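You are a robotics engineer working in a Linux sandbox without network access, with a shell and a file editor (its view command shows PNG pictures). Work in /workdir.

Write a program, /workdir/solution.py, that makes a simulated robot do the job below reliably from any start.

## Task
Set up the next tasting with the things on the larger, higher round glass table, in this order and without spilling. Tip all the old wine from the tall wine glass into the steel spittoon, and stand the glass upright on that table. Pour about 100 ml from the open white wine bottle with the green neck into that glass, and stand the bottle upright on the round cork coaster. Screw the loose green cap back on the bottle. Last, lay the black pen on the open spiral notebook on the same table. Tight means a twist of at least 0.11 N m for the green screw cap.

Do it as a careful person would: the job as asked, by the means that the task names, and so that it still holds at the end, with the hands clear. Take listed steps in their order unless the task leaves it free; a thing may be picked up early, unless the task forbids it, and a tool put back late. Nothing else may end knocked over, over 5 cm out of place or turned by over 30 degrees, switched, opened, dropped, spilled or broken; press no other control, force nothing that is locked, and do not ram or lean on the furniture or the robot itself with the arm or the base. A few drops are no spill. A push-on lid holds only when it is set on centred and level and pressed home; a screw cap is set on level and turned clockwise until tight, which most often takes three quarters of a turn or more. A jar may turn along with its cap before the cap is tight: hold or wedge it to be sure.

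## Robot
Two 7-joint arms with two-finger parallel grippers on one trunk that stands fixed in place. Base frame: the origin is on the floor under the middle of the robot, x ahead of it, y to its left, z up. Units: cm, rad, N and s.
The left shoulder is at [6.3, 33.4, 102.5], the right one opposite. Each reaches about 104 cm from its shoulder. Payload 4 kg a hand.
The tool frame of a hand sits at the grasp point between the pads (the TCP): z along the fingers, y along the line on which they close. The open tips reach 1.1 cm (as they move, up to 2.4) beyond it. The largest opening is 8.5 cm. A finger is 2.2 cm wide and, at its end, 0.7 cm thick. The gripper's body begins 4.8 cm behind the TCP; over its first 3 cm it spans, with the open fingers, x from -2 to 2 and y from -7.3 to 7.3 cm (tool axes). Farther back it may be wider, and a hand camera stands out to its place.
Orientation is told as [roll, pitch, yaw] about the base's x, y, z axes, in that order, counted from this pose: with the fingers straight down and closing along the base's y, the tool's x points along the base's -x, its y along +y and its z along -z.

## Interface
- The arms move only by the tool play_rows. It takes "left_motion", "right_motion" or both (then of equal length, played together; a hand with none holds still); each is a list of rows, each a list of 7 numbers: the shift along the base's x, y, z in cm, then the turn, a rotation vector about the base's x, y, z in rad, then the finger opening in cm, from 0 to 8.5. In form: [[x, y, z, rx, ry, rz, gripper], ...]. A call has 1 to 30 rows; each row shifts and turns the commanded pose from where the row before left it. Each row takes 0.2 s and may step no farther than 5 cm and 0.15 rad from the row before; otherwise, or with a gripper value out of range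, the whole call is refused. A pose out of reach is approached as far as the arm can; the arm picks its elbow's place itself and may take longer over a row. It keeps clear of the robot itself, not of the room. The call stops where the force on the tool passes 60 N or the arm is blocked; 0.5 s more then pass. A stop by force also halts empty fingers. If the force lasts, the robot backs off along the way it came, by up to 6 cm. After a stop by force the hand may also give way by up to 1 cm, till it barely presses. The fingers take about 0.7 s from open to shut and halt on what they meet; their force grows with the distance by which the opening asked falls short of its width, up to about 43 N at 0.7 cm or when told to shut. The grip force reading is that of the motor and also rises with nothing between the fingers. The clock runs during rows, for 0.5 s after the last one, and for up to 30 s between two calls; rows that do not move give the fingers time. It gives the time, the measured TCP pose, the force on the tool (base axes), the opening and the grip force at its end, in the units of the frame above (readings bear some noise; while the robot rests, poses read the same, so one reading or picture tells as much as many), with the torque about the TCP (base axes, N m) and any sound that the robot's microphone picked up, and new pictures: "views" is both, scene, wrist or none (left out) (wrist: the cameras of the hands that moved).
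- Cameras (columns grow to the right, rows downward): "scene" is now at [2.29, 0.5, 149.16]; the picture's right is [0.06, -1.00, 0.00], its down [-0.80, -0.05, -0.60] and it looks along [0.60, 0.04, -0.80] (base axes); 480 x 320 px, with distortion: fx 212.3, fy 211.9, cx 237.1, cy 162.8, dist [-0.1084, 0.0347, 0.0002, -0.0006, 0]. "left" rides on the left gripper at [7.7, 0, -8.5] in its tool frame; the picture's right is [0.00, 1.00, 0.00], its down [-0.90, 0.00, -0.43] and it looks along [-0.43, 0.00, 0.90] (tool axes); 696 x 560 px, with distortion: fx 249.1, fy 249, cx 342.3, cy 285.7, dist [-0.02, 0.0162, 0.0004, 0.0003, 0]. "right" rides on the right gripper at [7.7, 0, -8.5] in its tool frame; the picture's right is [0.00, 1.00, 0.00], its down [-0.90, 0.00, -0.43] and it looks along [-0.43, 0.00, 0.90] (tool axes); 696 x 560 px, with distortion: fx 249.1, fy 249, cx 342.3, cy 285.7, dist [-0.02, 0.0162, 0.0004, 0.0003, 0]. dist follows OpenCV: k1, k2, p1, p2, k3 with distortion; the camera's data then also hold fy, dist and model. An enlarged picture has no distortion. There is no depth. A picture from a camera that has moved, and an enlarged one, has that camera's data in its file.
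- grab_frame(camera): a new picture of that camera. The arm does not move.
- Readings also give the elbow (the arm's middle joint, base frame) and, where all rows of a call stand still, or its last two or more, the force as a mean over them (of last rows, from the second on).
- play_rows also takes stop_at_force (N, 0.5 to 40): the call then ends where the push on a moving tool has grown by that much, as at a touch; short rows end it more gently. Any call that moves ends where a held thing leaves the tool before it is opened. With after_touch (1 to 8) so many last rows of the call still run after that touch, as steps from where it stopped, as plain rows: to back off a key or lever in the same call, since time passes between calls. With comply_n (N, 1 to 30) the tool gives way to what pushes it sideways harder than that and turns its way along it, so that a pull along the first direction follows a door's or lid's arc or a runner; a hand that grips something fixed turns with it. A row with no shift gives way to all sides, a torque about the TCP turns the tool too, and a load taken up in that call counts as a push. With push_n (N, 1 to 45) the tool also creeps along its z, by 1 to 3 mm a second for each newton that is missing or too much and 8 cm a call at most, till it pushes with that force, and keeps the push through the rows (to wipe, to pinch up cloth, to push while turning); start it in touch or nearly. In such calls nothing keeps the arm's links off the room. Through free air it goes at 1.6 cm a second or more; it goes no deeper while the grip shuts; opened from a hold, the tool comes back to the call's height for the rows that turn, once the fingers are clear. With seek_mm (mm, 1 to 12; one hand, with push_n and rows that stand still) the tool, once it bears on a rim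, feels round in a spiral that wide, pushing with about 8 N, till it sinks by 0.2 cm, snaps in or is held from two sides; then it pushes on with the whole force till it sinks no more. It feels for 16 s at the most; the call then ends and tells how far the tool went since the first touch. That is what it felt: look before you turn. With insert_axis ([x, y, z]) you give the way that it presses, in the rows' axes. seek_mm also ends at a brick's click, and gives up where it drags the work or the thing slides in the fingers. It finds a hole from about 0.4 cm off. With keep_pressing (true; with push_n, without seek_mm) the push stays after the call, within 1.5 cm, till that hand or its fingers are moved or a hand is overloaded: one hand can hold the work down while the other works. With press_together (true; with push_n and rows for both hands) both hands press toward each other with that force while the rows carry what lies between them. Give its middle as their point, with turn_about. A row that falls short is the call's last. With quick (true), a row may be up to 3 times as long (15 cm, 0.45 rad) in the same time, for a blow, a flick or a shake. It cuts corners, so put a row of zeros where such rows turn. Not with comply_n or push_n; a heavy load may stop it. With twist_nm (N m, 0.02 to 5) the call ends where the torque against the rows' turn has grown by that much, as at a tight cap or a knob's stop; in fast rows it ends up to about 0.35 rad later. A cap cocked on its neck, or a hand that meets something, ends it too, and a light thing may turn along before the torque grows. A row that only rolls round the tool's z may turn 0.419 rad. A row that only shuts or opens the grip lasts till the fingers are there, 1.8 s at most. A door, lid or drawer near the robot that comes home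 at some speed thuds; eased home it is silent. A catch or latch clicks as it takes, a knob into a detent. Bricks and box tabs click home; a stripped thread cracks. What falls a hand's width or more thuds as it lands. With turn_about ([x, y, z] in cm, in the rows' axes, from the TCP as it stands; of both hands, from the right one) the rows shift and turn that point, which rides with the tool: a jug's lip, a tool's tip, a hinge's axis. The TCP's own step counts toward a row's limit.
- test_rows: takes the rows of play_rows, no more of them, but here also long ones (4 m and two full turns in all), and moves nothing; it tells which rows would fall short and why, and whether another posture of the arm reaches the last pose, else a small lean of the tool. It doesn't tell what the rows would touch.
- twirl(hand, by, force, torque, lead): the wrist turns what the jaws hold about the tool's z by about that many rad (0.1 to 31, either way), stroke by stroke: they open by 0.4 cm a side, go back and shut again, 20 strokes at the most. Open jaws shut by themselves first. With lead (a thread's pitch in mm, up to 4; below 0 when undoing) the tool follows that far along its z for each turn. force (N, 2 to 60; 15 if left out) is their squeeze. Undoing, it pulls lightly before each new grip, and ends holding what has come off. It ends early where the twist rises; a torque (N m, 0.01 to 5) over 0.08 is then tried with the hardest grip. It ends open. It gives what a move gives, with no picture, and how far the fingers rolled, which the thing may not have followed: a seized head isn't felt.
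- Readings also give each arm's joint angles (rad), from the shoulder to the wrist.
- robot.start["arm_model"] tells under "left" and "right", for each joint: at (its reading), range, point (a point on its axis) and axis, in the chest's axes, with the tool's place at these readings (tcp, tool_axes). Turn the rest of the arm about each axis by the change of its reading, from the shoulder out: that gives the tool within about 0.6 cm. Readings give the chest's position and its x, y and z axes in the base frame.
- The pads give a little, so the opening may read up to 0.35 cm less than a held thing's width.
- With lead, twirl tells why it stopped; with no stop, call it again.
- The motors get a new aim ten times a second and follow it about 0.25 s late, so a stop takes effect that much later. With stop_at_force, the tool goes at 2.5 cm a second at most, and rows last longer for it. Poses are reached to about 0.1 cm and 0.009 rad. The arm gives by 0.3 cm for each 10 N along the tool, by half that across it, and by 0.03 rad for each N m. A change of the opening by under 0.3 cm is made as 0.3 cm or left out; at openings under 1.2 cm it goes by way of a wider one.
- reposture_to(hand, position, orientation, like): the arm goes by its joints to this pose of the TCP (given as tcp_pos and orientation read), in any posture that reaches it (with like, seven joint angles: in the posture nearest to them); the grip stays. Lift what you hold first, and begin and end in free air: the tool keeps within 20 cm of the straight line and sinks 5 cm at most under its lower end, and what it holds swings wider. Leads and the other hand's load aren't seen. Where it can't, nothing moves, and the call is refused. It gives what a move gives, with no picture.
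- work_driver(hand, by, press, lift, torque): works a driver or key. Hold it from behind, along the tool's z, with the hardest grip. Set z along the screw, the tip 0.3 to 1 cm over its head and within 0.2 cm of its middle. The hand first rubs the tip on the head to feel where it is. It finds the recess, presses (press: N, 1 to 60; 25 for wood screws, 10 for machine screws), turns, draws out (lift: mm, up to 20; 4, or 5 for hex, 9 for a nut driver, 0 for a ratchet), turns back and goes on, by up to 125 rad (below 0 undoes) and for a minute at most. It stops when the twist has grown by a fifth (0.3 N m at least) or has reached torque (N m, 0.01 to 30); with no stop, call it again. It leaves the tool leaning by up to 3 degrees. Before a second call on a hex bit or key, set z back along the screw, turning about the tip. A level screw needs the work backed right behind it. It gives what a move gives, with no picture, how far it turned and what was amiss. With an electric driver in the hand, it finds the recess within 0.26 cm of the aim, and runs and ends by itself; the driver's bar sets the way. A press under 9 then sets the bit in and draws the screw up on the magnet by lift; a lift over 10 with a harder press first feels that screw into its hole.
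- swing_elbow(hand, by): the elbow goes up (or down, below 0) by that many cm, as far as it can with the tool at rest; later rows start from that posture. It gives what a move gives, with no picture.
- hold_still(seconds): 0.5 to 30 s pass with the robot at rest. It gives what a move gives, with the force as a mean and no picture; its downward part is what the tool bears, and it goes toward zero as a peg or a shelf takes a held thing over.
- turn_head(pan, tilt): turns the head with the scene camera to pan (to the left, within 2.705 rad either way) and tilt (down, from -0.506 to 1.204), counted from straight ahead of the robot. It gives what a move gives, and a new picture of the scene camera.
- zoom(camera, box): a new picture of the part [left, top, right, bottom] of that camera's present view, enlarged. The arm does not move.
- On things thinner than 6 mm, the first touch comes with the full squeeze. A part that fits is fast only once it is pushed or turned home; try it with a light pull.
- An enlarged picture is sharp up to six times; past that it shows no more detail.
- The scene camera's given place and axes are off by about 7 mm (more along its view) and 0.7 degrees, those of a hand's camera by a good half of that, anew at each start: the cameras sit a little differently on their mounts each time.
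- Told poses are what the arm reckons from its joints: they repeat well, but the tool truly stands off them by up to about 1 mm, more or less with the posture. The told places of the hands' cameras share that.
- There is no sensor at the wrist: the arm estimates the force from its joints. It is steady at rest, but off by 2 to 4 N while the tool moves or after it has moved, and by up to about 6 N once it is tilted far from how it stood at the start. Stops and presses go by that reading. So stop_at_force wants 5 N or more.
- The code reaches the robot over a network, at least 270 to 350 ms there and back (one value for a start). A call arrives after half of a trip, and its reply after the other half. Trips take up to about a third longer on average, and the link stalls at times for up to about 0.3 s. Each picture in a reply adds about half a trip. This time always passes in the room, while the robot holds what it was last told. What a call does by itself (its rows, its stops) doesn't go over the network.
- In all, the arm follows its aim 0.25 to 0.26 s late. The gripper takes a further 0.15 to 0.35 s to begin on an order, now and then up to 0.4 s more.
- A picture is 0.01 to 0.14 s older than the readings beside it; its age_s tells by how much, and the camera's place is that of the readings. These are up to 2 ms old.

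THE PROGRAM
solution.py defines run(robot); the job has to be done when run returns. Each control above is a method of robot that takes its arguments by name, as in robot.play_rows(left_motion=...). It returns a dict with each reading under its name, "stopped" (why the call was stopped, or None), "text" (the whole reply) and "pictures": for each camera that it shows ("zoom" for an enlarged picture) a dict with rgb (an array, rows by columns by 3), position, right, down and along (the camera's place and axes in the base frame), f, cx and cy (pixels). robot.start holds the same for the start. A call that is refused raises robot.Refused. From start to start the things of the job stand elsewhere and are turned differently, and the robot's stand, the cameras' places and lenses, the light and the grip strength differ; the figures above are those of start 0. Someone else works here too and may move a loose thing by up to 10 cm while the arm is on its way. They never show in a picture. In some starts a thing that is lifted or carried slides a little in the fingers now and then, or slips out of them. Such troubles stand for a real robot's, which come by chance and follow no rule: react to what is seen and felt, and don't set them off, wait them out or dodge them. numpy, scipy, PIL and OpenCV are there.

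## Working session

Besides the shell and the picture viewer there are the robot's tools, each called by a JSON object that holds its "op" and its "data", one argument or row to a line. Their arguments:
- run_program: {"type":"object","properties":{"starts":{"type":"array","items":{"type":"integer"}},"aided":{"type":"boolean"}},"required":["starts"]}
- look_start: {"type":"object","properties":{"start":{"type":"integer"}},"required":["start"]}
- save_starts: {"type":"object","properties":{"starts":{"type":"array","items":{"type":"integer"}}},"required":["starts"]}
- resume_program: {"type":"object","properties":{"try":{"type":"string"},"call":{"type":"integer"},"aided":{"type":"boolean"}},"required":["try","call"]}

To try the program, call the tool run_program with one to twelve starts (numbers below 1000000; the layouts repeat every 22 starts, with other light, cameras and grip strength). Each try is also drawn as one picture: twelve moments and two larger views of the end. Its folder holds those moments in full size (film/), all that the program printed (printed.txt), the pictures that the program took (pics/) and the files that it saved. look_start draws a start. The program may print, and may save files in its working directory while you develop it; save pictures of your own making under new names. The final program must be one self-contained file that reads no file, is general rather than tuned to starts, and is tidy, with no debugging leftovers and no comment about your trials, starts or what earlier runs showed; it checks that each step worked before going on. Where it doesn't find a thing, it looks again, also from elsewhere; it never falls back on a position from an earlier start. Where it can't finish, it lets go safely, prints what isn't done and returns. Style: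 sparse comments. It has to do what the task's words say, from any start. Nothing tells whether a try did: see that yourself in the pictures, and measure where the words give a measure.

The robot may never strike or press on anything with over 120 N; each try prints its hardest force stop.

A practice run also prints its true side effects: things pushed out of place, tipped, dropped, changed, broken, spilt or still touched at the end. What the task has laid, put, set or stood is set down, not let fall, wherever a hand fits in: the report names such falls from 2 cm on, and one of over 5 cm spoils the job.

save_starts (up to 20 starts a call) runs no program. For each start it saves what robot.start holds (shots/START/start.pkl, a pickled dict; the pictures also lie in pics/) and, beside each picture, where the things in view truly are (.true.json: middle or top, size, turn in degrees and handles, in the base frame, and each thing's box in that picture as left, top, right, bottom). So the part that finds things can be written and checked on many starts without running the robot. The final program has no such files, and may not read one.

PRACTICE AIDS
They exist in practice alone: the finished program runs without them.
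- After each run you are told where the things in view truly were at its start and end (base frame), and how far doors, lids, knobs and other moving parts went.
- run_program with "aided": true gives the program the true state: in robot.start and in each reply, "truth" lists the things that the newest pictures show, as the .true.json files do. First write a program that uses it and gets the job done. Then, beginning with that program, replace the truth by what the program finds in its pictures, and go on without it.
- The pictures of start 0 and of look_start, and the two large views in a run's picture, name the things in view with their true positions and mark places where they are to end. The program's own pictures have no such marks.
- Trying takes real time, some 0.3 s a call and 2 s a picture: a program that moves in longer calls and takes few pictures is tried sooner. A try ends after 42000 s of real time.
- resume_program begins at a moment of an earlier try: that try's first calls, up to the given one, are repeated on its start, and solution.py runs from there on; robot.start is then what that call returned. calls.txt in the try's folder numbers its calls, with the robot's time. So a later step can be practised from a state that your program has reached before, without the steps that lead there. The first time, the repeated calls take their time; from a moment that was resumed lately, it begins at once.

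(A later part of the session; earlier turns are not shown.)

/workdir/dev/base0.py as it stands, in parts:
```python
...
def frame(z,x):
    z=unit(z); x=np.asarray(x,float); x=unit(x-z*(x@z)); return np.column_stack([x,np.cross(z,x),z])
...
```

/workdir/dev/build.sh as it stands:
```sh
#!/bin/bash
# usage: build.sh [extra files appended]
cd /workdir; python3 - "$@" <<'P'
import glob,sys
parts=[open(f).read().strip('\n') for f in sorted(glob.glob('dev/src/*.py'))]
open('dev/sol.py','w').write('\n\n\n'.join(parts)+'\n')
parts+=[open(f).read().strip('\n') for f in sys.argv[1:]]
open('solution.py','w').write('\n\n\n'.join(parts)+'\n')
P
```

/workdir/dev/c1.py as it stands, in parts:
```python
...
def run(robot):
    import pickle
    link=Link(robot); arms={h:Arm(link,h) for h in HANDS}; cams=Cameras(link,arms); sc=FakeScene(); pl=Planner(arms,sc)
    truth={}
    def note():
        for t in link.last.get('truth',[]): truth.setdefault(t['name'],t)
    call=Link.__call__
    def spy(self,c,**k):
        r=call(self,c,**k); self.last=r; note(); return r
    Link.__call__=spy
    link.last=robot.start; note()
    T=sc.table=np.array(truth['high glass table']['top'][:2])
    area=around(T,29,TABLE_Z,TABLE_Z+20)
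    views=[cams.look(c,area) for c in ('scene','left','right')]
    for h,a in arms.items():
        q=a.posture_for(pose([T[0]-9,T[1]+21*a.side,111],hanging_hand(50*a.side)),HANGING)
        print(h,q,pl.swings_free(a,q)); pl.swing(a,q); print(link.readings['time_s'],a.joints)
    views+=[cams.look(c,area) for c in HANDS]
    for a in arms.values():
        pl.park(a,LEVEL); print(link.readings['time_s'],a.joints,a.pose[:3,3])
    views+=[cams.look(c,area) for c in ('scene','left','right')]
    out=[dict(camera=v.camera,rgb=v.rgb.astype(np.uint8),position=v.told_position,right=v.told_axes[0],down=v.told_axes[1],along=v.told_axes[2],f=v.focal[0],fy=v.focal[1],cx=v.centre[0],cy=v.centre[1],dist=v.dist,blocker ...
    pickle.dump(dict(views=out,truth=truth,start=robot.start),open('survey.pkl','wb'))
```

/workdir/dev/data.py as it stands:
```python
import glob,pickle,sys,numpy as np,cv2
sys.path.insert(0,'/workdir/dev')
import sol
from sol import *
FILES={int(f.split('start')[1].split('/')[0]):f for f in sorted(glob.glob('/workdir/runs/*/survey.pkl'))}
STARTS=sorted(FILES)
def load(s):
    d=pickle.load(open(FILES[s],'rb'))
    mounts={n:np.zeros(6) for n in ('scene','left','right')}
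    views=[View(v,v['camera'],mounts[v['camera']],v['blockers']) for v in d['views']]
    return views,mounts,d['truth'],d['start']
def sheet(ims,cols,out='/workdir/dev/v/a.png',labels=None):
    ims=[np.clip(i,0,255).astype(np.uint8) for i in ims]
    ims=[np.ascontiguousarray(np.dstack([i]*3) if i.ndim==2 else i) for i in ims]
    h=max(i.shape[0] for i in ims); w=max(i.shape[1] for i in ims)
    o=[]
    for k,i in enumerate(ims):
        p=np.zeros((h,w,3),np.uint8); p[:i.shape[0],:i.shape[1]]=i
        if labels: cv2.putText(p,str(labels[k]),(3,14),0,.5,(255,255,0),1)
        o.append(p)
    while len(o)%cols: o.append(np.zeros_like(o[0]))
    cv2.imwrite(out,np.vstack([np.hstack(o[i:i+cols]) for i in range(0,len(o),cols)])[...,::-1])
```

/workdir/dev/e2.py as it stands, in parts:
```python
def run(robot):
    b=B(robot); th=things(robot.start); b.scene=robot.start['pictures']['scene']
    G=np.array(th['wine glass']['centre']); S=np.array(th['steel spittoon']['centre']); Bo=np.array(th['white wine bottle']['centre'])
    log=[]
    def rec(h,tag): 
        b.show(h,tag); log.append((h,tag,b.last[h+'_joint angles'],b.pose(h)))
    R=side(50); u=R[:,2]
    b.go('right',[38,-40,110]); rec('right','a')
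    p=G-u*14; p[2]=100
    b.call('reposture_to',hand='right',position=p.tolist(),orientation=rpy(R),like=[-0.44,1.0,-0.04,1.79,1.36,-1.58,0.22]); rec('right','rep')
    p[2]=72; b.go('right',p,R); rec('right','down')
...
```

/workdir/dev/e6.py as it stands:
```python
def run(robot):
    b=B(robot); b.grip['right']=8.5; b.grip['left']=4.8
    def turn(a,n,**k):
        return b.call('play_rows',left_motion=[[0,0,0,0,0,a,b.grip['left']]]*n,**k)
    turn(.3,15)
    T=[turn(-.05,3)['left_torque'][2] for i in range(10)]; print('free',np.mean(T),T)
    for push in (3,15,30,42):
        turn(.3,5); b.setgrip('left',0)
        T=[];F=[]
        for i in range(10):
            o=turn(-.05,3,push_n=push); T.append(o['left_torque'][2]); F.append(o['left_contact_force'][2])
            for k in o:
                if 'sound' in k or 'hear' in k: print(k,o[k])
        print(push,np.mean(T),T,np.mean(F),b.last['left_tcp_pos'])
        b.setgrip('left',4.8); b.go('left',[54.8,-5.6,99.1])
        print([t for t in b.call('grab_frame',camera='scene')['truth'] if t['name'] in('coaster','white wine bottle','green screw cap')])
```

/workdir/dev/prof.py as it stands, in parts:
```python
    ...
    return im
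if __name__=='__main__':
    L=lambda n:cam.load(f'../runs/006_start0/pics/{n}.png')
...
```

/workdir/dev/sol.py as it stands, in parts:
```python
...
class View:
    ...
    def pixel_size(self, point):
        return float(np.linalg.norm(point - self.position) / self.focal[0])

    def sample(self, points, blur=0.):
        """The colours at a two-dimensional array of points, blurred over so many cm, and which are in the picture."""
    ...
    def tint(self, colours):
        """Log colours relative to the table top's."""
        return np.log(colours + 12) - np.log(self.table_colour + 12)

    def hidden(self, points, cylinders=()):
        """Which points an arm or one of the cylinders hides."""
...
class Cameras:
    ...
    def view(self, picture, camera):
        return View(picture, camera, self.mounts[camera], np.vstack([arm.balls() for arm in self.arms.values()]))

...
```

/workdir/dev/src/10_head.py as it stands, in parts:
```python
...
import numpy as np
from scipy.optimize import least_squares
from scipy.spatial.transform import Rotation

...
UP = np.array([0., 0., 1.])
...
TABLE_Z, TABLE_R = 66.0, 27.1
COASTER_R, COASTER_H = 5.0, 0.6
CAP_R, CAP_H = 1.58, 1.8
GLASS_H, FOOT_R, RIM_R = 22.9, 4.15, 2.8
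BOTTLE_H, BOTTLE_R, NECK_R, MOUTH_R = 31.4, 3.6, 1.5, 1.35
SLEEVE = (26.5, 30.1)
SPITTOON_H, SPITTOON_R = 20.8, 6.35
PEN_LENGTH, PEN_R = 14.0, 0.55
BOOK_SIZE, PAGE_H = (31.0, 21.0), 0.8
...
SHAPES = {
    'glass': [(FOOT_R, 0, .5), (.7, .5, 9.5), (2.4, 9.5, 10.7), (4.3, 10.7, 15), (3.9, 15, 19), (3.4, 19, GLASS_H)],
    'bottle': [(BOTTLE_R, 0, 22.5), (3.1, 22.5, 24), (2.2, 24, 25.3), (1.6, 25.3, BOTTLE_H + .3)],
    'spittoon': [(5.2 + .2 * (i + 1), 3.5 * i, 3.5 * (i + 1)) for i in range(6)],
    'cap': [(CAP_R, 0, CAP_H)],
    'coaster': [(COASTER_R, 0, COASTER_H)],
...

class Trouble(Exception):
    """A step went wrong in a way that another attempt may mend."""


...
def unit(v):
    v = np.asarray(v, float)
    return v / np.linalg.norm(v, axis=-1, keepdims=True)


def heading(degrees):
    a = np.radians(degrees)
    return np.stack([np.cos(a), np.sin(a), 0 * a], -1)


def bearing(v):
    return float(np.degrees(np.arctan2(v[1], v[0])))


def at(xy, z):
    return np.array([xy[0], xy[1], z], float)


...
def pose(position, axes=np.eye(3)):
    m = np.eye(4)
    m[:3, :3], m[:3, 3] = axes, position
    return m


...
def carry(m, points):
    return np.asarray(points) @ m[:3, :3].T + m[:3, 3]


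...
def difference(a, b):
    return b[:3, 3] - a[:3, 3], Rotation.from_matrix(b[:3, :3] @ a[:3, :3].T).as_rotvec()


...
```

View /workdir/dev/v/a.png

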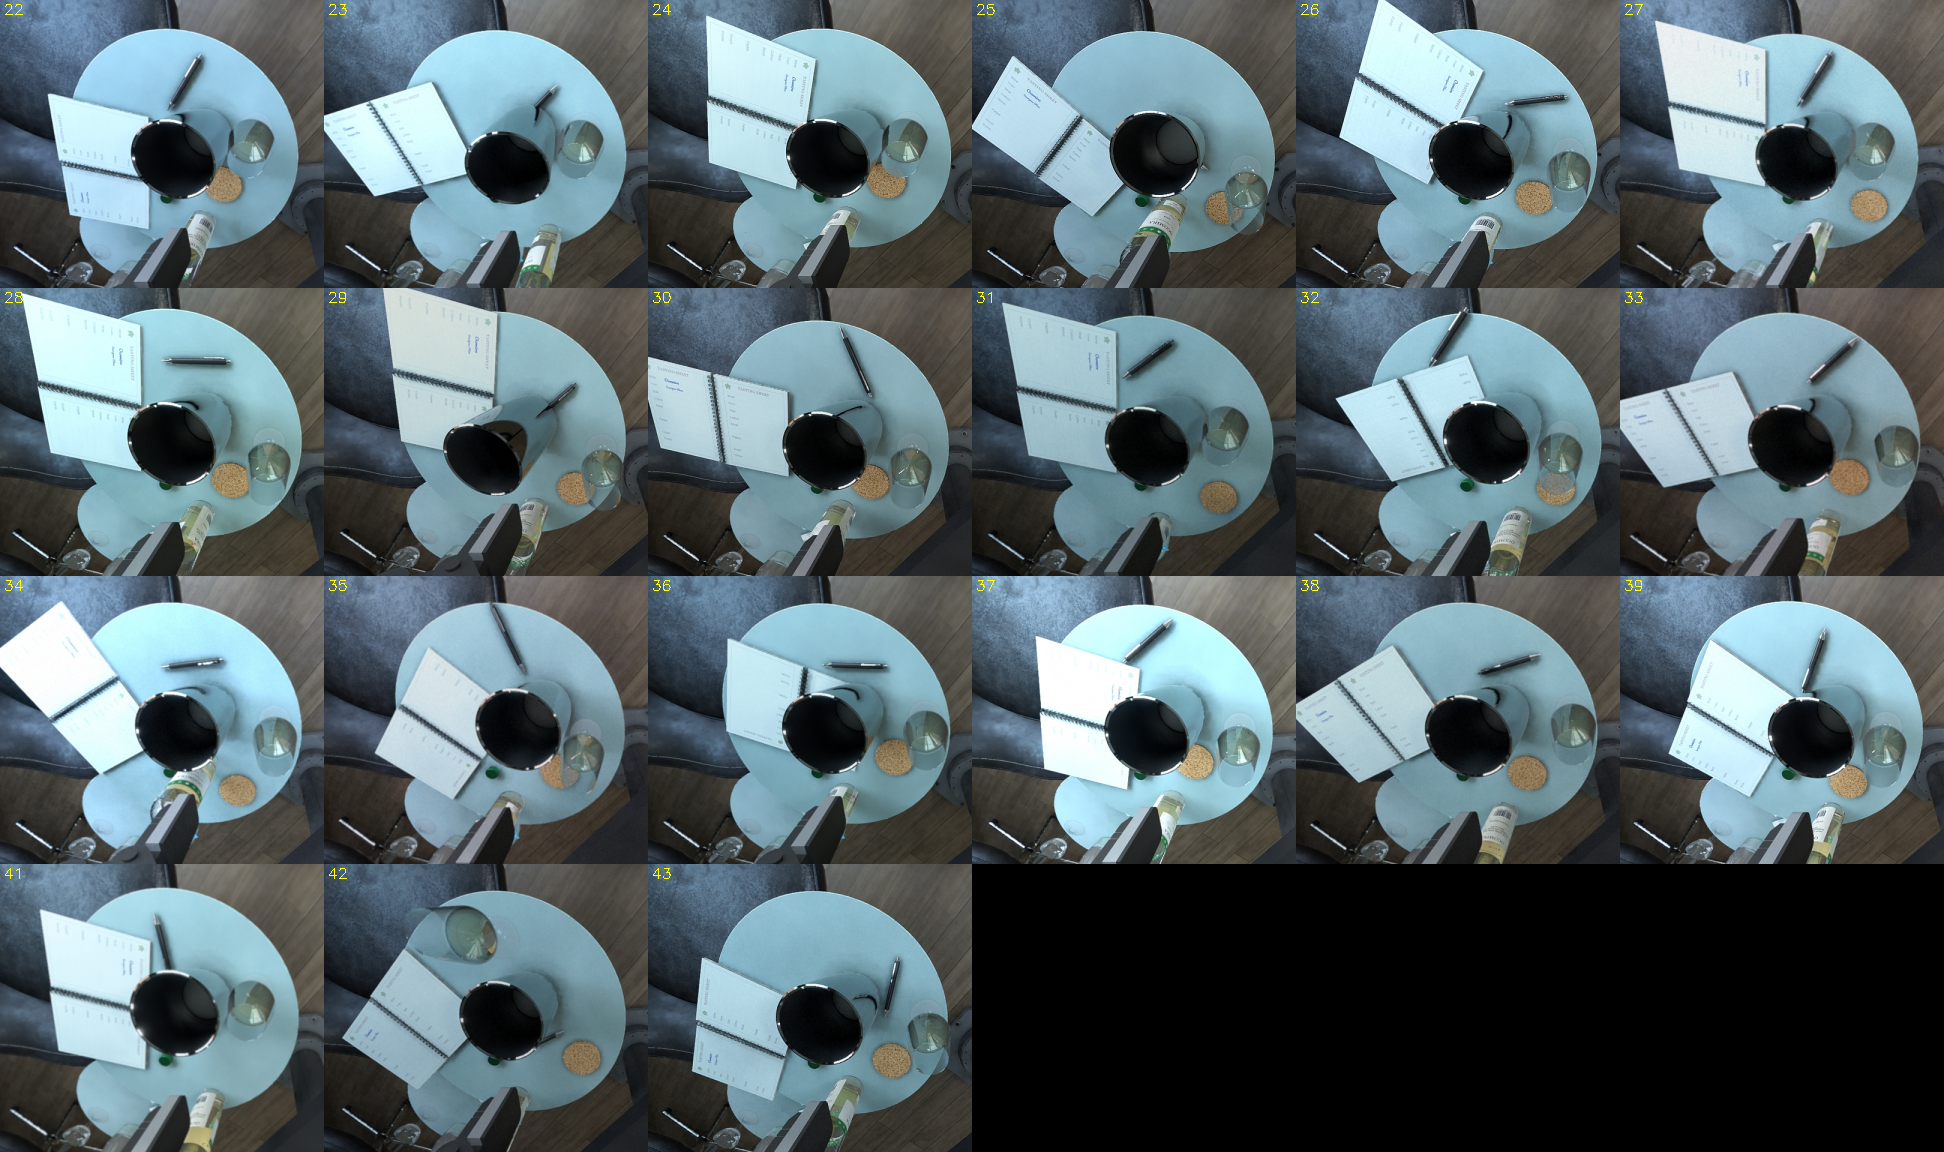

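```bash
cd /workdir/dev; cat > t2.py <<'E'
from data import *
ims=[];lab=[]
for s in (22,25,27,34,42):
    V,M,th,st=load(s)
    g=np.array(th['wine glass']['centre'][:2])
    for z in (66.2,78.5):
      for k in (0,1,2,3,4,5,7):
        v=V[k]
        u=np.arange(-8,8,.12)
        P=np.stack([*np.meshgrid(g[0]-u,g[1]-u,indexing='ij'),np.full((len(u),len(u)),z)],-1)
        c,ins=v.sample(P)
        ims.append(c*ins[...,None]); lab.append(f'{s} v{k}')
sheet(ims,14,labels=lab)
E
python3 t2.py
```

```text
(no output)
```

View /workdir/dev/v/a.png

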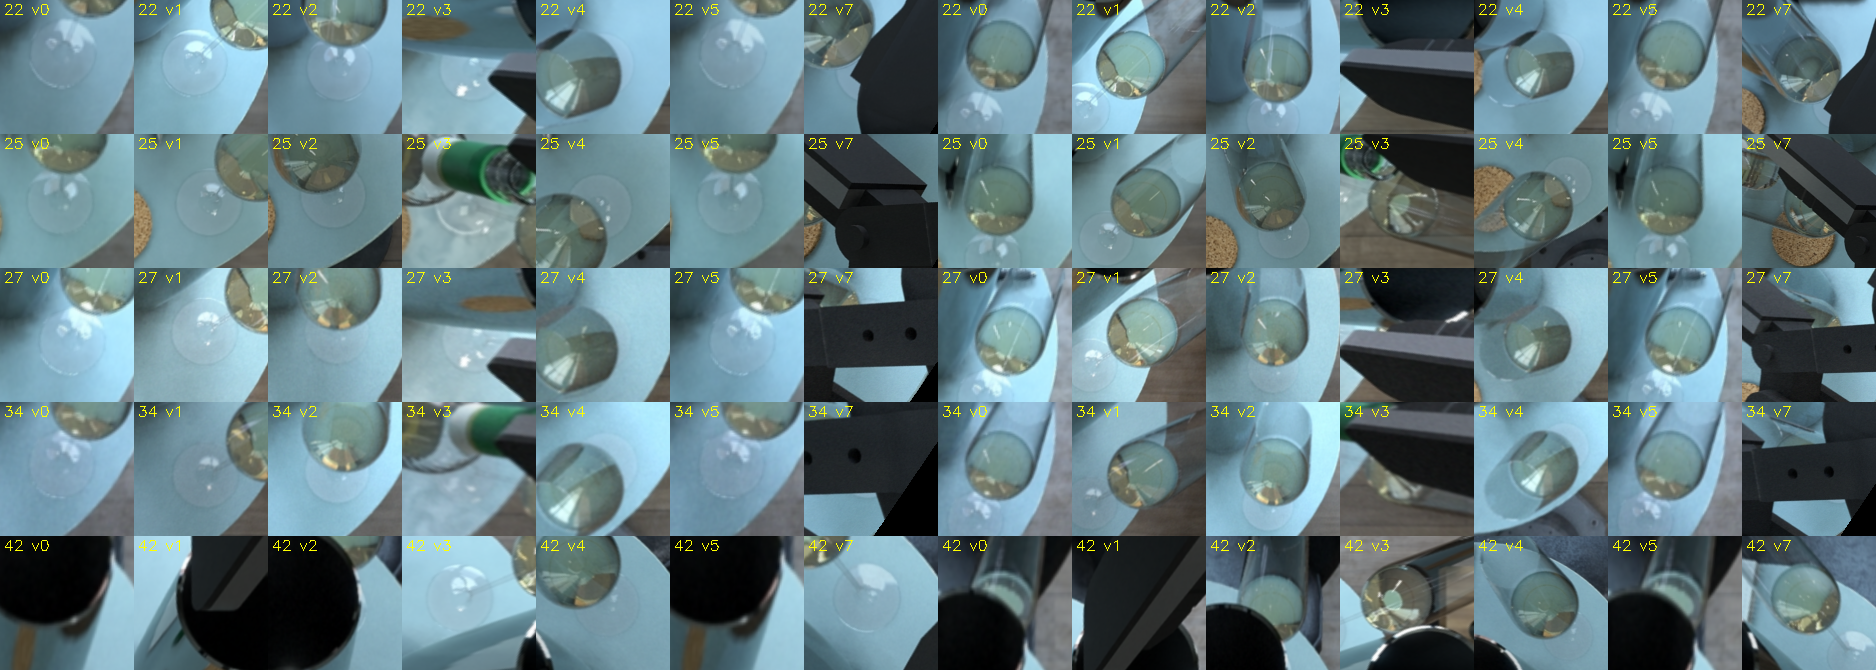

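```bash
cd /workdir/dev; cat > src/35_fit.py <<'E'
# ---------------------------------------------------------------- finding things

# What marks a thing out, as a function of its tint; each is about 1 on the thing and 0 or less on the table.
def green(t):
    return (t[..., 1] - np.maximum(t[..., 0], t[..., 2])) / .3


def orange(t):
    return np.minimum((t[..., 0] - t[..., 2]) / .7, (t[..., 0] - t[..., 1]) / .35)


def yellow(t):
    return (t[..., 1] - t[..., 2]) / .15


def bright(t):
    return t[..., 0] / .25


def dark(t):
    return -t.mean(-1) / 1.2


def black(t):
    return dark(t) * 3 - 3.2


def outline(name, eye):
    """A thing's edges as seen from eye, in its own frame: points, outward directions, tangents and their mark."""
    def ring(r, near, far, n):
        out = heading(np.arange(n) * 360 / n)
        facing = out @ eye > r
        z = np.where(facing, *(np.nan if h is None else h for h in (near, far)))[:, None]
        lean = 0 if near == far else np.where(facing, -.5, .5)[:, None] * np.sign(np.nan_to_num(far or 99) - near)
        return r * out + z * UP, out * np.sign(np.nan_to_num(far or 99) - near + 1e-6) + lean * UP, np.cross(UP, out)

    def walls(r0, z0, r1, z1, n):
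        r, z = np.tile(np.linspace((r0, z0), (r1, z1), n), (2, 1)).T
        slope = (r1 - r0) / (z1 - z0)
        cosine = (r - slope * (z - eye[2])) / np.hypot(*eye[:2])
        out = heading(bearing(eye) + np.repeat([-1, 1], n) * np.degrees(np.arccos(np.where(abs(cosine) < .9, cosine, np.nan))))
        return r[:, None] * out + z[:, None] * UP, out, slope * out + UP

    def line(a, b, out, n):
        return np.linspace(a, b, n), np.tile(out, (n, 1)), np.tile(np.subtract(b, a), (n, 1))

    if name == 'table':
        mark, parts = bright, [ring(TABLE_R, 0, 0, 90)]
    elif name == 'coaster':
        mark, parts = orange, [ring(COASTER_R, COASTER_H, COASTER_H, 40)]
    elif name == 'cap':
        mark, parts = green, [ring(CAP_R, 0, CAP_H, 20), walls(CAP_R, .3, CAP_R, CAP_H - .3, 4)]
    elif name == 'bottle':
        mark, parts = green, [ring(NECK_R, SLEEVE[0], None, 24), walls(NECK_R, SLEEVE[0] + .4, NECK_R, SLEEVE[1] - .4, 12)]
    elif name == 'spittoon':
        mark, parts = dark, [ring(SPITTOON_R, SPITTOON_H, SPITTOON_H, 48)]
    elif name == 'glass':
        mark, parts = None, [ring(FOOT_R, .15, .15, 36), ring(RIM_R, GLASS_H, GLASS_H, 20), ring(4.25, 12.6, None, 24),
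                             walls(4.2, 14, RIM_R + .1, GLASS_H - .6, 12), walls(.32, 2.5, .32, 7.5, 8)]
    elif name == 'pen':
        side, length = unit(np.cross([1, 0, 0], eye - PEN_R * UP)), np.array([PEN_LENGTH / 2, 0, 0])
        mark, parts = dark, []
        for s in (-1, 1):
            middle = PEN_R * (UP + s * side)
            parts += [line(middle - .7 * length, middle + .7 * length, s * side, 14),
                      line(PEN_R * UP + s * length - .1 * side, PEN_R * UP + s * length + .1 * side, [s, 0, 0], 2)]
    else:
        corners = np.array([(x * BOOK_SIZE[0] / 2, y * BOOK_SIZE[1] / 2, PAGE_H) for x, y in ((1, 1), (-1, 1), (-1, -1), (1, -1))])
        mark, parts = bright, [line(.95 * a + .05 * b, .05 * a + .95 * b, (a + b) * (1, 1, 0), 14)
                               for a, b in zip(corners, np.roll(corners, -1, 0))]
    points, outward, tangents = (np.vstack(p) for p in zip(*parts))
    keep = np.isfinite(points).all(1)
    return points[keep], outward[keep], tangents[keep], mark


class Sighting:
    """How strong an edge one view shows at each offset across a thing's outline."""

    def __init__(self, view, name, place, reach, cylinders):
        self.view, self.name = view, name
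        points, outward, tangents, mark = outline(name, carry(np.linalg.inv(place), view.position))
        points, outward, tangents = carry(place, points), outward @ place[:3, :3].T, tangents @ place[:3, :3].T
        normals = unit(np.cross(tangents, points - view.position))
        normals *= np.sign((normals * outward).sum(1, keepdims=True))
        self.pixel = view.pixel_size(points.mean(0))
        self.step = max(self.pixel / 2, .02)
        n = int(np.ceil(reach / self.step))
        self.offsets = np.arange(-n, n + 1) * self.step
        across = points[:, None] + normals[:, None] * (np.arange(-n - 4, n + 5) * self.step)[:, None]
        colours, inside = view.sample(across)
        strength = np.linalg.norm(colours[:, 2:-6] - colours[:, 6:-2], axis=-1) / np.linalg.norm(view.table_colour)
        if mark:
            marked = mark(view.tint(colours))
            strength *= np.clip((marked[:, :-8] - marked[:, 8:]) * 4 - .6, 0, 1)
        seen = inside[:, n + 4] & ~view.hidden(points, cylinders)
        self.points, self.normals = points[seen], normals[seen]
        self.strength = (strength * inside[:, 4:-4])[seen] / (.1 if mark else .03)

    def edges(self):
        """The offset of the best edge at each point, and whether there is one."""
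        rows = np.arange(len(self.points))
        k = (np.sqrt(self.strength) * (1 - .5 * (self.offsets / self.offsets[-1]) ** 2)).argmax(1).clip(1, len(self.offsets) - 2)
        before, peak, after = (self.strength[rows, k + i] for i in (-1, 0, 1))
        fine = (before - after) / np.minimum(before - 2 * peak + after, -1e-6) / 2
        return self.offsets[k] + fine.clip(-1, 1) * self.step, (peak > 1) & (abs(fine) < 1)

    def agreement(self, shifts):
        """How much edge lies on the outline after each of the shifts."""
        k = np.rint((shifts @ self.normals.T - self.offsets[0]) / self.step).astype(int).clip(0, len(self.offsets) - 1)
        return (self.strength / (1 + self.strength))[np.arange(len(self.points)), k].sum(1)


def adjust(sightings, places, priors, mounts=None):
    """One robust least-squares step that moves the places, and the cameras' mounts if given, onto the edges seen.

    priors gives for each thing its expected place and how far it may be off: three shifts, three turns.
    """
    keys = [*priors, *(mounts or ())]
    column = {key: slice(6 * i, 6 * i + 6) for i, key in enumerate(keys)}
    spread, known = np.zeros(6 * len(keys)), np.zeros(6 * len(keys))
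    for name, (expected, freedom) in priors.items():
        spread[column[name]], known[column[name]] = freedom, np.concatenate(difference(places[name], expected))
    for name, mount in (mounts or {}).items():
        spread[column[name]], known[column[name]] = np.repeat(MOUNT_ERROR[name], 3), -mount
    blocks, offsets = [], []
    for s in sightings:
        offset, found = s.edges()
        points, normals = s.points[found], s.normals[found]
        block = np.zeros((len(points), len(spread)))
        block[:, column[s.name]] = np.hstack([normals, np.cross(points - places[s.name][:3, 3], normals)])
        if mounts:
            axes = s.view.told_axes.T
            block[:, column[s.view.camera]] = -np.hstack([normals @ axes, np.cross(points - s.view.position, normals) @ axes])
        noise = np.hypot(EDGE_ERROR.get(s.name, .04), s.pixel / 2)
        blocks.append(block * spread / noise)
        offsets.append(offset[found] / noise)
    a, b = np.vstack(blocks), np.concatenate(offsets)
    prior = known / np.maximum(spread, 1e-9) * (spread > 0)
    step = np.zeros(len(spread))
    for softness in (8, 4, 2, 1.5, 1, 1, 1):
        weights = .3 / (1 + ((b - a @ step) / softness) ** 2)
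        step = np.linalg.solve((a.T * weights) @ a + np.eye(len(step)), (a.T * weights) @ b + prior)
    step *= spread
    for name in priors:
        shift, spin = np.split(step[column[name]], 2)
        places[name] = pose(places[name][:3, 3] + shift, Rotation.from_rotvec(spin).as_matrix() @ places[name][:3, :3])
    for name, mount in (mounts or {}).items():
        mount += step[column[name]]
E
cat >> src/10_head.py <<'E'
E
python3 - <<'E'
import re
p='/workdir/dev/src/10_head.py'
s=open(p).read()
s=s.replace("from scipy.optimize import least_squares\n","")
s=s.replace("""

class Trouble(Exception):""","""# How far a camera's given place (cm) and axes (rad) may be off, and how sharply a thing's edges are defined.
MOUNT_ERROR = {'scene': (.5, .008), 'left': (.25, .005), 'right': (.25, .005)}
EDGE_ERROR = {'table': .08, 'spittoon': .12, 'glass': .07, 'notebook': .2}


class Trouble(Exception):""",1)
open(p,'w').write(s)
E
./build.sh
cat > t3.py <<'E'
# calibration with truth places; residual statistics per thing
from data import *
def places_from(th):
    P={}
    P['table']=pose(th['high glass table']['top'])
    for k,n in (('coaster','coaster'),('bottle','white wine bottle'),('glass','wine glass'),('spittoon','steel spittoon')):
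        P[k]=pose(at(th[n]['centre'],66))
    P['cap']=pose(P['table'][:3,3]+[-1,11.5,0])
    return P
def cyl(P,skip):
    return [(P[n][0,3],P[n][1,3],r,P[n][2,3]+a,P[n][2,3]+b) for n in ('bottle','spittoon','glass') if n!=skip and n in P for r,a,b in SHAPES[n]]
def colour(V,T):
    u=np.arange(-18,18,1.)
    G=np.stack([*np.meshgrid(T[0]+u,T[1]+u,indexing='ij'),np.full((len(u),len(u)),66.)],-1)
    for v in V:
        c,ins=v.sample(G); ok=ins&~v.hidden(G); c=c[ok]; c=c[c.sum(1)>np.percentile(c.sum(1),30)]
        v.table_colour=np.median(c,0)
if __name__=='__main__':
  import time
  R={}
  for s in STARTS:
    V,M,th,st=load(s); P=places_from(th); P0=dict(P); colour(V,P['table'][:3,3])
    t0=time.process_time()
    free=np.array([3,3,0,0,0,0.])
    pri={n:(P[n],free) for n in P}; pri['spittoon']=(P['spittoon'],np.array([3,3,.5,.1,.1,0]))
    for reach in (2,1.2,.6,.35,.35):
        S=[Sighting(v,n,P[n],reach,cyl(P,n)) for v in V for n in P if n!='glass' or reach<.7]
        adjust(S,P,pri,M)
    print(s,' '.join(f"{n[:3]} {np.round(P[n][:2,3]-P0[n][:2,3],2)}" for n in P), np.round(M['left'][:3],2),np.round(np.degrees(M['left'][3:]),2),round(time.process_time()-t0,1))
    for x in S:
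        o,f=x.edges()
        if len(o): R.setdefault(x.name,[]).append((f.sum(),len(f),np.median(o[f]) if f.any() else 0))
  for n in R:
    r=np.array(R[n]); print(n,r[:,0].sum()/r[:,1].sum(),np.average(r[:,2],weights=r[:,0]))
E
python3 t3.py
```

```text
22 tab [-0.3  -0.07] coa [-0.04  0.03] bot [ 0.01 -0.08] gla [-0.03  0.04] spi [-1.62  0.25] cap [-0.15 -0.04] [-0.58 -0.18 -0.9 ] [ 0.23  0.06 -0.01] 1.4
23 tab [-0.38 -0.09] coa [-0.24 -0.03] bot [-0.08 -0.07] gla [-0.09  0.09] spi [-0.24  0.53] cap [-0.35 -0.04] [ 0.04 -0.06 -0.17] [-0.34  0.44  0.08] 0.7
24 tab [-0.12 -0.27] coa [ 0.13 -0.11] bot [ 0.13 -0.11] gla [ 0.09 -0.04] spi [-1.36  0.27] cap [ 0.08 -0.15] [-0.16  0.24  0.06] [-0.37 -0.03 -0.28] 0.8
25 tab [-0.47 -0.17] coa [-0.1  -0.07] bot [-0.18 -0.03] gla [-0.13 -0.  ] spi [-1.73  1.72] cap [-0.41 -0.09] [0.28 0.17 0.67] [-0.02  0.24  0.49] 0.9
26 tab [-0.21 -0.14] coa [0.1  0.02] bot [-0.02 -0.14] gla [-0.06  0.  ] spi [-1.22  0.03] cap [ 0.02 -0.08] [0.11 0.2  0.06] [ 0.03 -0.68  0.61] 1.0
27 tab [-0.34 -0.26] coa [-0.02 -0.17] bot [-0.16 -0.1 ] gla [-0.1  -0.08] spi [-1.24  0.27] cap [-0.29 -0.13] [ 0.33 -0.15  0.33] [ 0.3  -0.26  0.08] 1.4
28 tab [-0.41 -0.04] coa [-0.01  0.07] bot [-0.06  0.13] gla [-0.06  0.02] spi [-0.9   0.42] cap [-0.02  0.1 ] [0.07 0.03 0.29] [-0.05 -0.36 -0.03] 0.7
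29 tab [-0.35 -0.02] coa [-0.01 -0.  ] bot [-0.12 -0.01] gla [-0.09  0.  ] spi [-1.41 -1.6 ] cap [-0.14 -0.02] [ 0.08  0.15 -0.12] [-0.01 -0.07 -0.28] 1.1
30 tab [ 0.06 -0.22] coa [ 0.23 -0.07] bot [ 0.12 -0.11] gla [0.2  0.06] spi [-1.08  0.61] cap [ 0.09 -0.15] [ 0.32 -0.42  0.27] [-0.12  0.35 -0.34] 0.9
31 tab [-0.21 -0.14] coa [0.05 0.06] bot [-0.05  0.03] gla [-0.04  0.02] spi [-1.04  0.49] cap [-0.09 -0.02] [ 0.18 -0.32  0.17] [ 0.01 -0.3  -0.27] 0.9
32 tab [-0.08 -0.23] coa [ 0.1 -0. ] bot [0.03 0.03] gla [0.04 0.05] spi [-1.04  0.65] cap [ 0.05 -0.08] [ 0.06 -0.14  0.44] [ 0.04  0.34 -0.38] 1.0
33 tab [ 0.01 -0.08] coa [0.15 0.07] bot [ 0.23 -0.07] gla [0.06 0.06] spi [-1.46  0.31] cap [ 0.05 -0.06] [ 0.26  0.08 -0.13] [ 0.11 -0.78  0.29] 0.8
34 tab [-0.15 -0.2 ] coa [ 0.16 -0.18] bot [ 0.1  -0.17] gla [ 0.01 -0.05] spi [-1.6   0.04] cap [-0.05 -0.2 ] [ 0.1  -0.1   0.46] [-0.54  0.18 -0.23] 0.9
35 tab [ 0.09 -0.14] coa [ 0.23 -0.06] bot [ 0.13 -0.11] gla [0.24 0.19] spi [-1.34  0.59] cap [ 0.03 -0.13] [ 0.01 -0.09 -0.03] [ 0.03 -0.02 -0.09] 0.9
36 tab [-0.29  0.02] coa [-0.02  0.06] bot [-0.03  0.08] gla [-0.08  0.12] spi [-1.83  0.17] cap [-0.08  0.07] [-0.12 -0.19  0.04] [-0.07  0.16 -0.19] 0.8
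37 tab [-0.3  -0.23] coa [-0.05 -0.07] bot [-0.1  -0.09] gla [-0.11  0.03] spi [-1.63  0.03] cap [-0.11 -0.13] [-0.21  0.01 -0.4 ] [-0.43  0.19  0.13] 1.0
38 tab [-0.28 -0.14] coa [0.03 0.02] bot [-0.12  0.07] gla [-0.03 -0.08] spi [-0.91  0.5 ] cap [-0.15  0.06] [ 0.43 -0.08 -0.96] [ 0.05 -0.13 -0.02] 1.0
39 tab [-0.09 -0.51] coa [-0.01 -0.2 ] bot [-0.05 -0.08] gla [-0.05 -0.07] spi [-1.13  0.08] cap [-0.02 -0.18] [-0.1   0.2  -0.33] [-0.29 -0.14 -0.46] 0.9
41 tab [-0.08 -0.34] coa [ 0.25 -0.33] bot [ 0.17 -0.14] gla [ 0.09 -0.2 ] spi [-1.2   0.86] cap [ 0.01 -0.23] [-0.19 -0.05 -0.01] [-0.07 -0.1   0.15] 1.2
42 tab [-0.13 -0.22] coa [ 0.08 -0.13] bot [ 0.06 -0.15] gla [-0.04 -0.  ] spi [-1.12  0.16] cap [ 0.02 -0.15] [0.06 0.5  0.4 ] [-0.46  0.02  0.35] 0.8
43 tab [-0.21 -0.28] coa [ 0.07 -0.11] bot [ 0.01 -0.16] gla [ 0.01 -0.04] spi [-1.67  0.16] cap [-0.08 -0.15] [0.25 0.3  0.  ] [-0.19 -0.13 -0.07] 0.8
table 0.6008053926289066 0.04853597477683136
coaster 0.8805905340859748 -0.0472273643330622
bottle 0.9542682926829268 -0.019823018600026172
glass 0.7232013269749119 -0.045452332603987095
spittoon 0.754766510085659 -0.020008997224123505
cap 0.8499467896417169 -0.06212132655401885
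```

```bash
cd /workdir/dev; cat > t4.py <<'E'
from t3 import *
ims=[]
for s in (27,38):
    V,M,th,st=load(s); P=places_from(th); colour(V,P['table'][:3,3])
    if s==27:
        for n,t in th.items(): print(n,{k:v for k,v in t.items() if k not in('name','box')})
    pri={n:(P[n],np.zeros(6)) for n in P if n!='spittoon'}
    for reach in (2,1.2,.6,.35,.35):
        S=[Sighting(v,n,P[n],reach,cyl(P,n)) for v in V for n in pri if n!='glass' or reach<.7]
        adjust(S,P,pri,M)
    g=P['spittoon'][:2,3]
    for k in (0,1,3,4,6,7):
        v=V[k]; u=np.arange(-8,8,.05)
        G=np.stack([*np.meshgrid(g[0]-u,g[1]-u,indexing='ij'),np.full((len(u),len(u)),86.8)],-1)
        c,ins=v.sample(G); c=np.ascontiguousarray(255*(c/255)**.6)
        cv2.circle(c,(160,160),int(6.35/.05),(255,0,0),1); ims.append(c)
sheet(ims,6)
E
python3 t4.py
```

```text
wine glass {'centre': [47.0, -17.0, 77.4], 'size': [8.6, 8.4, 22.9], 'yaw': -90.0, 'tilt': 0, 'foot_top_z': [66.0, 88.9]}
steel spittoon {'centre': [55.0, -9.0, 76.4], 'size': [12.7, 12.7, 20.8], 'yaw': -90.0, 'tilt': 0, 'foot_top_z': [66.0, 86.8]}
high glass table {'top': [55.0, 0.0, 66.0], 'size': [38.3, 38.3], 'yaw': -90.0}
white wine bottle {'centre': [42.0, 15.0, 81.7], 'size': [7.2, 7.2, 31.4], 'yaw': -90.0, 'tilt': 0, 'foot_top_z': [66.0, 97.4]}
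coaster {'centre': [36.0, 0.0, 66.3], 'size': [10.0, 10.0, 0.6], 'yaw': -90.0, 'tilt': 0, 'foot_top_z': [66.0, 66.6]}
black ballpoint pen {'centre': [64.3, -17.0, 66.6], 'size': [1.2, 14.0, 1.4], 'yaw': 0.0, 'tilt': 23, 'foot_top_z': [65.8, 67.5]}
open spiral notebook {'centre': [73.6, 10.2, 66.6], 'size': [16.2, 21.2, 1.3], 'yaw': 117.0, 'tilt': 0, 'foot_top_z': [66.0, 67.3]}
mineral water bottle {'centre': [49.1, 52.2, 71.6], 'size': [9.1, 9.1, 29.0], 'yaw': -92.0, 'tilt': 0, 'foot_top_z': [57.1, 86.1]}
water goblet {'centre': [61.9, 53.0, 64.2], 'size': [6.9, 6.8, 14.2], 'yaw': -90.0, 'tilt': 0, 'foot_top_z': [57.1, 71.3]}
green screw cap {'centre': [54.0, 11.5, 66.9], 'size': [3.2, 3.1, 1.8], 'yaw': -90.0, 'tilt': 0, 'foot_top_z': [66.0, 67.8]}
```

View /workdir/dev/v/a.png

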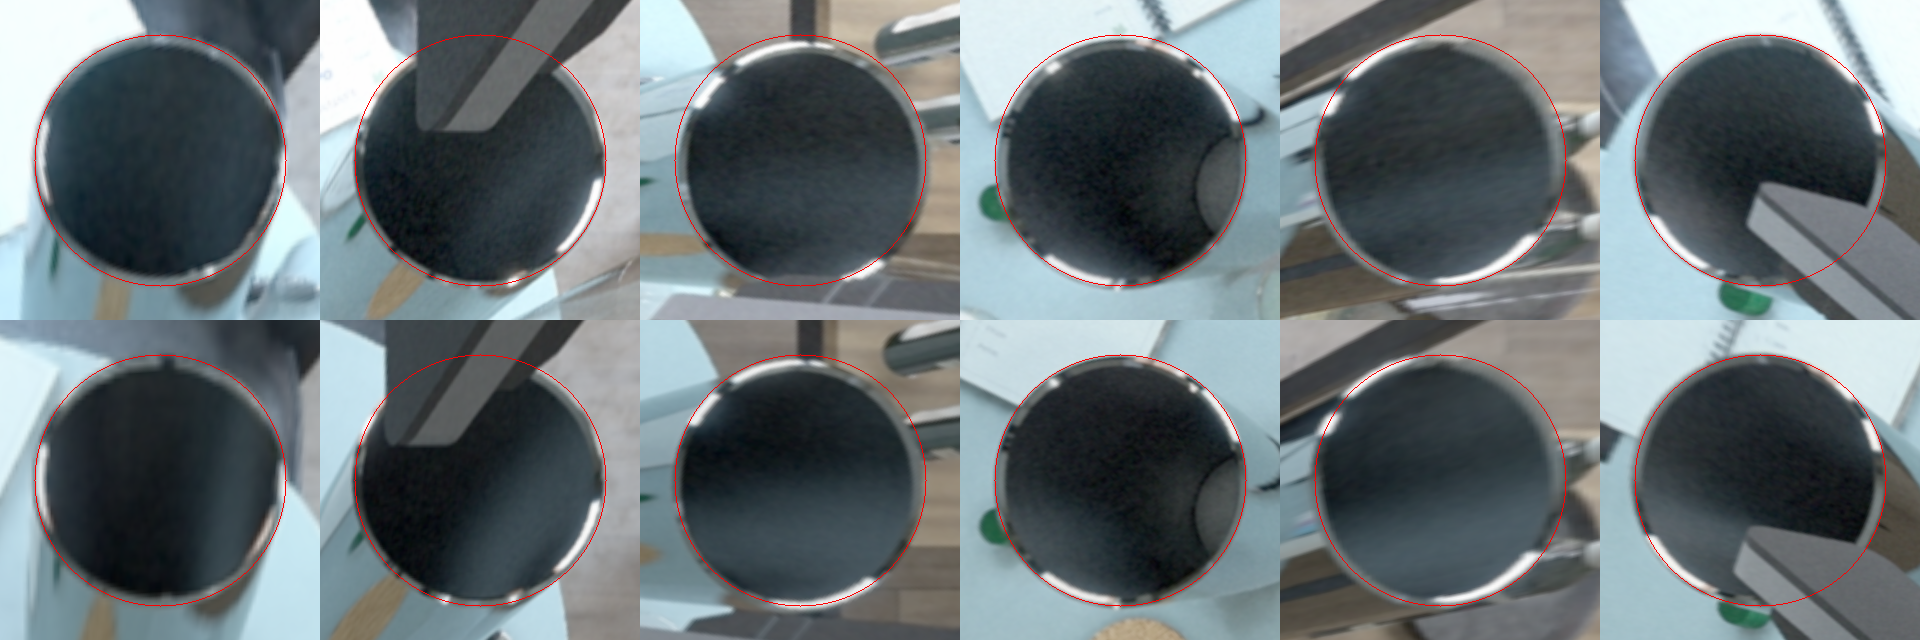

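```bash
cd /workdir/dev; python3 - <<'E'
p='/workdir/dev/src/35_fit.py'
s=open(p).read()
a=s.index("def black(t):"); b=s.index("    def edges(self):")
s=s[:a]+'''def black(t):
    return np.clip(dark(t) * 2.5 - 1.9, 0, 1)


def outline(name, eye):
    """A thing's edges as seen from eye, in its own frame. Each part: its mark, points, outward directions, tangents."""
    def ring(mark, r, z, n, side=0):
        """A level circle, or only its near (1) or far (-1) part, where it bounds a wall."""
        out = heading(np.arange(n) * 360 / n)
        out = out[side * (out @ eye - r) >= 0]
        return mark, r * out + z * UP, out - side * UP / 2, np.cross(UP, out)

    def walls(mark, r0, z0, r1, z1, n):
        r, z = np.tile(np.linspace((r0, z0), (r1, z1), n), (2, 1)).T
        slope = (r1 - r0) / (z1 - z0)
        cosine = (r - slope * (z - eye[2])) / np.hypot(*eye[:2])
        out = heading(bearing(eye) + np.repeat([-1, 1], n) * np.degrees(np.arccos(cosine.clip(-1, 1))))
        keep = abs(cosine) < .9
        return mark, (r[:, None] * out + z[:, None] * UP)[keep], out[keep], (slope * out + UP)[keep]

    def line(mark, a, b, out, n):
        return mark, np.linspace(a, b, n), np.tile(out, (n, 1)), np.tile(b - a, (n, 1))

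    if name == 'table':
        return [ring(bright, TABLE_R, 0, 90, -1), ring(bright, TABLE_R, -.5, 90, 1)]
    if name == 'coaster':
        return [ring(orange, COASTER_R, COASTER_H, 40, -1), ring(orange, COASTER_R, COASTER_H, 40, 1)]
    if name == 'cap':
        return [ring(green, CAP_R, CAP_H, 20, -1), ring(green, CAP_R, 0, 20, 1), walls(green, CAP_R, .3, CAP_R, CAP_H - .3, 4)]
    if name == 'bottle':
        return [ring(green, NECK_R, SLEEVE[0], 24, 1), walls(green, NECK_R, SLEEVE[0] + .4, NECK_R, SLEEVE[1] - .4, 12)]
    if name == 'spittoon':
        return [ring(black, 5.95, SPITTOON_H - .2, 48), walls(None, 5.1, 2, 6.1, 19, 14), ring(None, 5, 0, 30, 1)]
    if name == 'glass':
        return [ring(None, FOOT_R, .15, 36), ring(None, RIM_R, GLASS_H, 20), ring(None, 4.25, 12.6, 24, 1),
                walls(None, 4.2, 14, RIM_R + .1, GLASS_H - .6, 12), walls(None, .32, 2.5, .32, 7.5, 8)]
    if name == 'pen':
        side, half, middle = unit(np.cross([1, 0, 0], eye - PEN_R * UP)), np.array([PEN_LENGTH / 2, 0, 0]), PEN_R * UP
        return [line(dark, middle + s * PEN_R * side - .7 * half, middle + s * PEN_R * side + .7 * half, s * side, 14) for s in (-1, 1)] + [
            line(dark, middle + s * half - .1 * side, middle + s * half + .1 * side, s * half, 2) for s in (-1, 1)]
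    corners = np.array([(x * BOOK_SIZE[0] / 2, y * BOOK_SIZE[1] / 2, PAGE_H) for x, y in ((1, 1), (-1, 1), (-1, -1), (1, -1))])
    return [line(bright, .95 * a + .05 * b, .05 * a + .95 * b, (a + b) * (1, 1, 0), 14) for a, b in zip(corners, np.roll(corners, -1, 0))]


class Sighting:
    """How strong an edge one view shows at each offset across a thing's outline."""

    def __init__(self, view, name, place, reach, cylinders):
        self.view, self.name = view, name
        marks, *parts = zip(*outline(name, carry(np.linalg.inv(place), view.position)))
        part = np.repeat(np.arange(len(marks)), [len(p) for p in parts[0]])
        points, outward, tangents = (np.vstack(p) @ place[:3, :3].T for p in parts)
        points += place[:3, 3]
        normals = unit(np.cross(tangents, points - view.position))
        normals *= np.sign((normals * outward).sum(1, keepdims=True))
        self.pixel = view.pixel_size(points.mean(0))
        self.step = max(self.pixel / 2, .02)
        n = int(np.ceil(reach / self.step))
        self.offsets = np.arange(-n, n + 1) * self.step
        colours, inside = view.sample(points[:, None] + normals[:, None] * (np.arange(-n - 4, n + 5) * self.step)[:, None])
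        strength = np.linalg.norm(colours[:, 2:-6] - colours[:, 6:-2], axis=-1) / np.linalg.norm(view.table_colour) / .03
        for i, mark in enumerate(marks):
            if mark:
                marked = mark(view.tint(colours[part == i]))
                strength[part == i] *= np.clip((marked[:, :-8] - marked[:, 8:]) * 4 - .6, 0, 1) / 2
        seen = inside[:, n + 4] & ~view.hidden(points, cylinders)
        self.points, self.normals, self.strength = points[seen], normals[seen], (strength * inside[:, 4:-4])[seen]
        self.part = part[seen]

'''+s[b:]
open(p,'w').write(s)
E
./build.sh
cat > t4.py <<'E'
# model dimensions from residuals, things fixed at truth
from t3 import *
R={}
for s in STARTS:
    V,M,th,st=load(s); P=places_from(th); colour(V,P['table'][:3,3])
    if th['steel spittoon']['tilt'] or th['steel spittoon']['centre'][2]>76.5: continue
    pri={n:(P[n],np.zeros(6)) for n in P if n not in sys.argv[1:]}
    for reach in (2,1.2,.6,.35,.35):
        S=[Sighting(v,n,P[n],reach,cyl(P,n)) for v in V for n in pri if n!='glass' or reach<.7]
        adjust(S,P,pri,M)
    for v in V:
      for n in P:
        x=Sighting(v,n,P[n],.5 if n in('table','spittoon') else .3,cyl(P,n)); o,f=x.edges()
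        loc=x.points-P[n][:3,3]; out=unit(loc*[1,1,0])
        for k in np.unique(x.part):
            m=x.part==k
            R.setdefault((n,k),[]).append(np.column_stack([(out*x.normals).sum(1),x.normals[:,2],loc[:,2],o,f])[m])
for key in sorted(R):
    r=np.vstack(R[key]); fr=r[:,4].mean(); r=r[r[:,4]>0]
    wall=r[:,2].std()>.05
    A=np.column_stack([r[:,0],r[:,0]*(r[:,2]-r[:,2].mean())]) if wall else r[:,:2]
    x=np.zeros(2)
    for i in range(20):
        w=1/(1+((r[:,3]-A@x)/.06)**2); x=np.linalg.solve((A.T*w)@A,(A.T*w)@r[:,3])
    e=r[:,3]-A@x
    print(key,len(r),'found %.2f'%fr,('dr,dslope' if wall else 'dr,dz'),x.round(3),'mad %.3f'%np.median(abs(e)),'in.1 %.2f'%(abs(e)<.1).mean())
E
python3 t4.py table spittoon
```

```text
('bottle', np.int64(0)) 1099 found 0.93 dr,dz [-0.022  0.026] mad 0.041 in.1 0.83
('bottle', np.int64(1)) 2108 found 0.93 dr,dslope [-0.024  0.006] mad 0.035 in.1 0.85
('cap', np.int64(0)) 671 found 0.70 dr,dz [-0.054 -0.073] mad 0.055 in.1 0.79
('cap', np.int64(1)) 572 found 0.77 dr,dz [-0.079 -0.009] mad 0.033 in.1 0.88
('cap', np.int64(2)) 533 found 0.80 dr,dslope [-0.006  0.014] mad 0.041 in.1 0.82
('coaster', np.int64(0)) 1774 found 0.81 dr,dz [-0.029 -0.018] mad 0.039 in.1 0.88
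('coaster', np.int64(1)) 1326 found 0.89 dr,dz [-0.031  0.072] mad 0.048 in.1 0.80
('glass', np.int64(0)) 1882 found 0.52 dr,dz [-0.014  0.031] mad 0.077 in.1 0.60
('glass', np.int64(1)) 1743 found 0.80 dr,dz [-0.045  0.027] mad 0.066 in.1 0.67
('glass', np.int64(2)) 902 found 0.84 dr,dz [-0.036 -0.145] mad 0.051 in.1 0.76
('glass', np.int64(3)) 2140 found 0.83 dr,dslope [-0.069  0.005] mad 0.047 in.1 0.79
('glass', np.int64(4)) 988 found 0.62 dr,dslope [0.011 0.007] mad 0.068 in.1 0.67
('spittoon', np.int64(0)) 4845 found 0.88 dr,dz [-0.035  0.184] mad 0.104 in.1 0.49
('spittoon', np.int64(1)) 1466 found 0.52 dr,dslope [0.104 0.   ] mad 0.166 in.1 0.31
('spittoon', np.int64(2)) 730 found 0.59 dr,dz [ 0.165 -0.139] mad 0.158 in.1 0.35
('table', np.int64(0)) 3900 found 0.57 dr,dz [ 0.256 -0.057] mad 0.069 in.1 0.65
('table', np.int64(1)) 1363 found 0.78 dr,dz [0.264 0.133] mad 0.053 in.1 0.76
```

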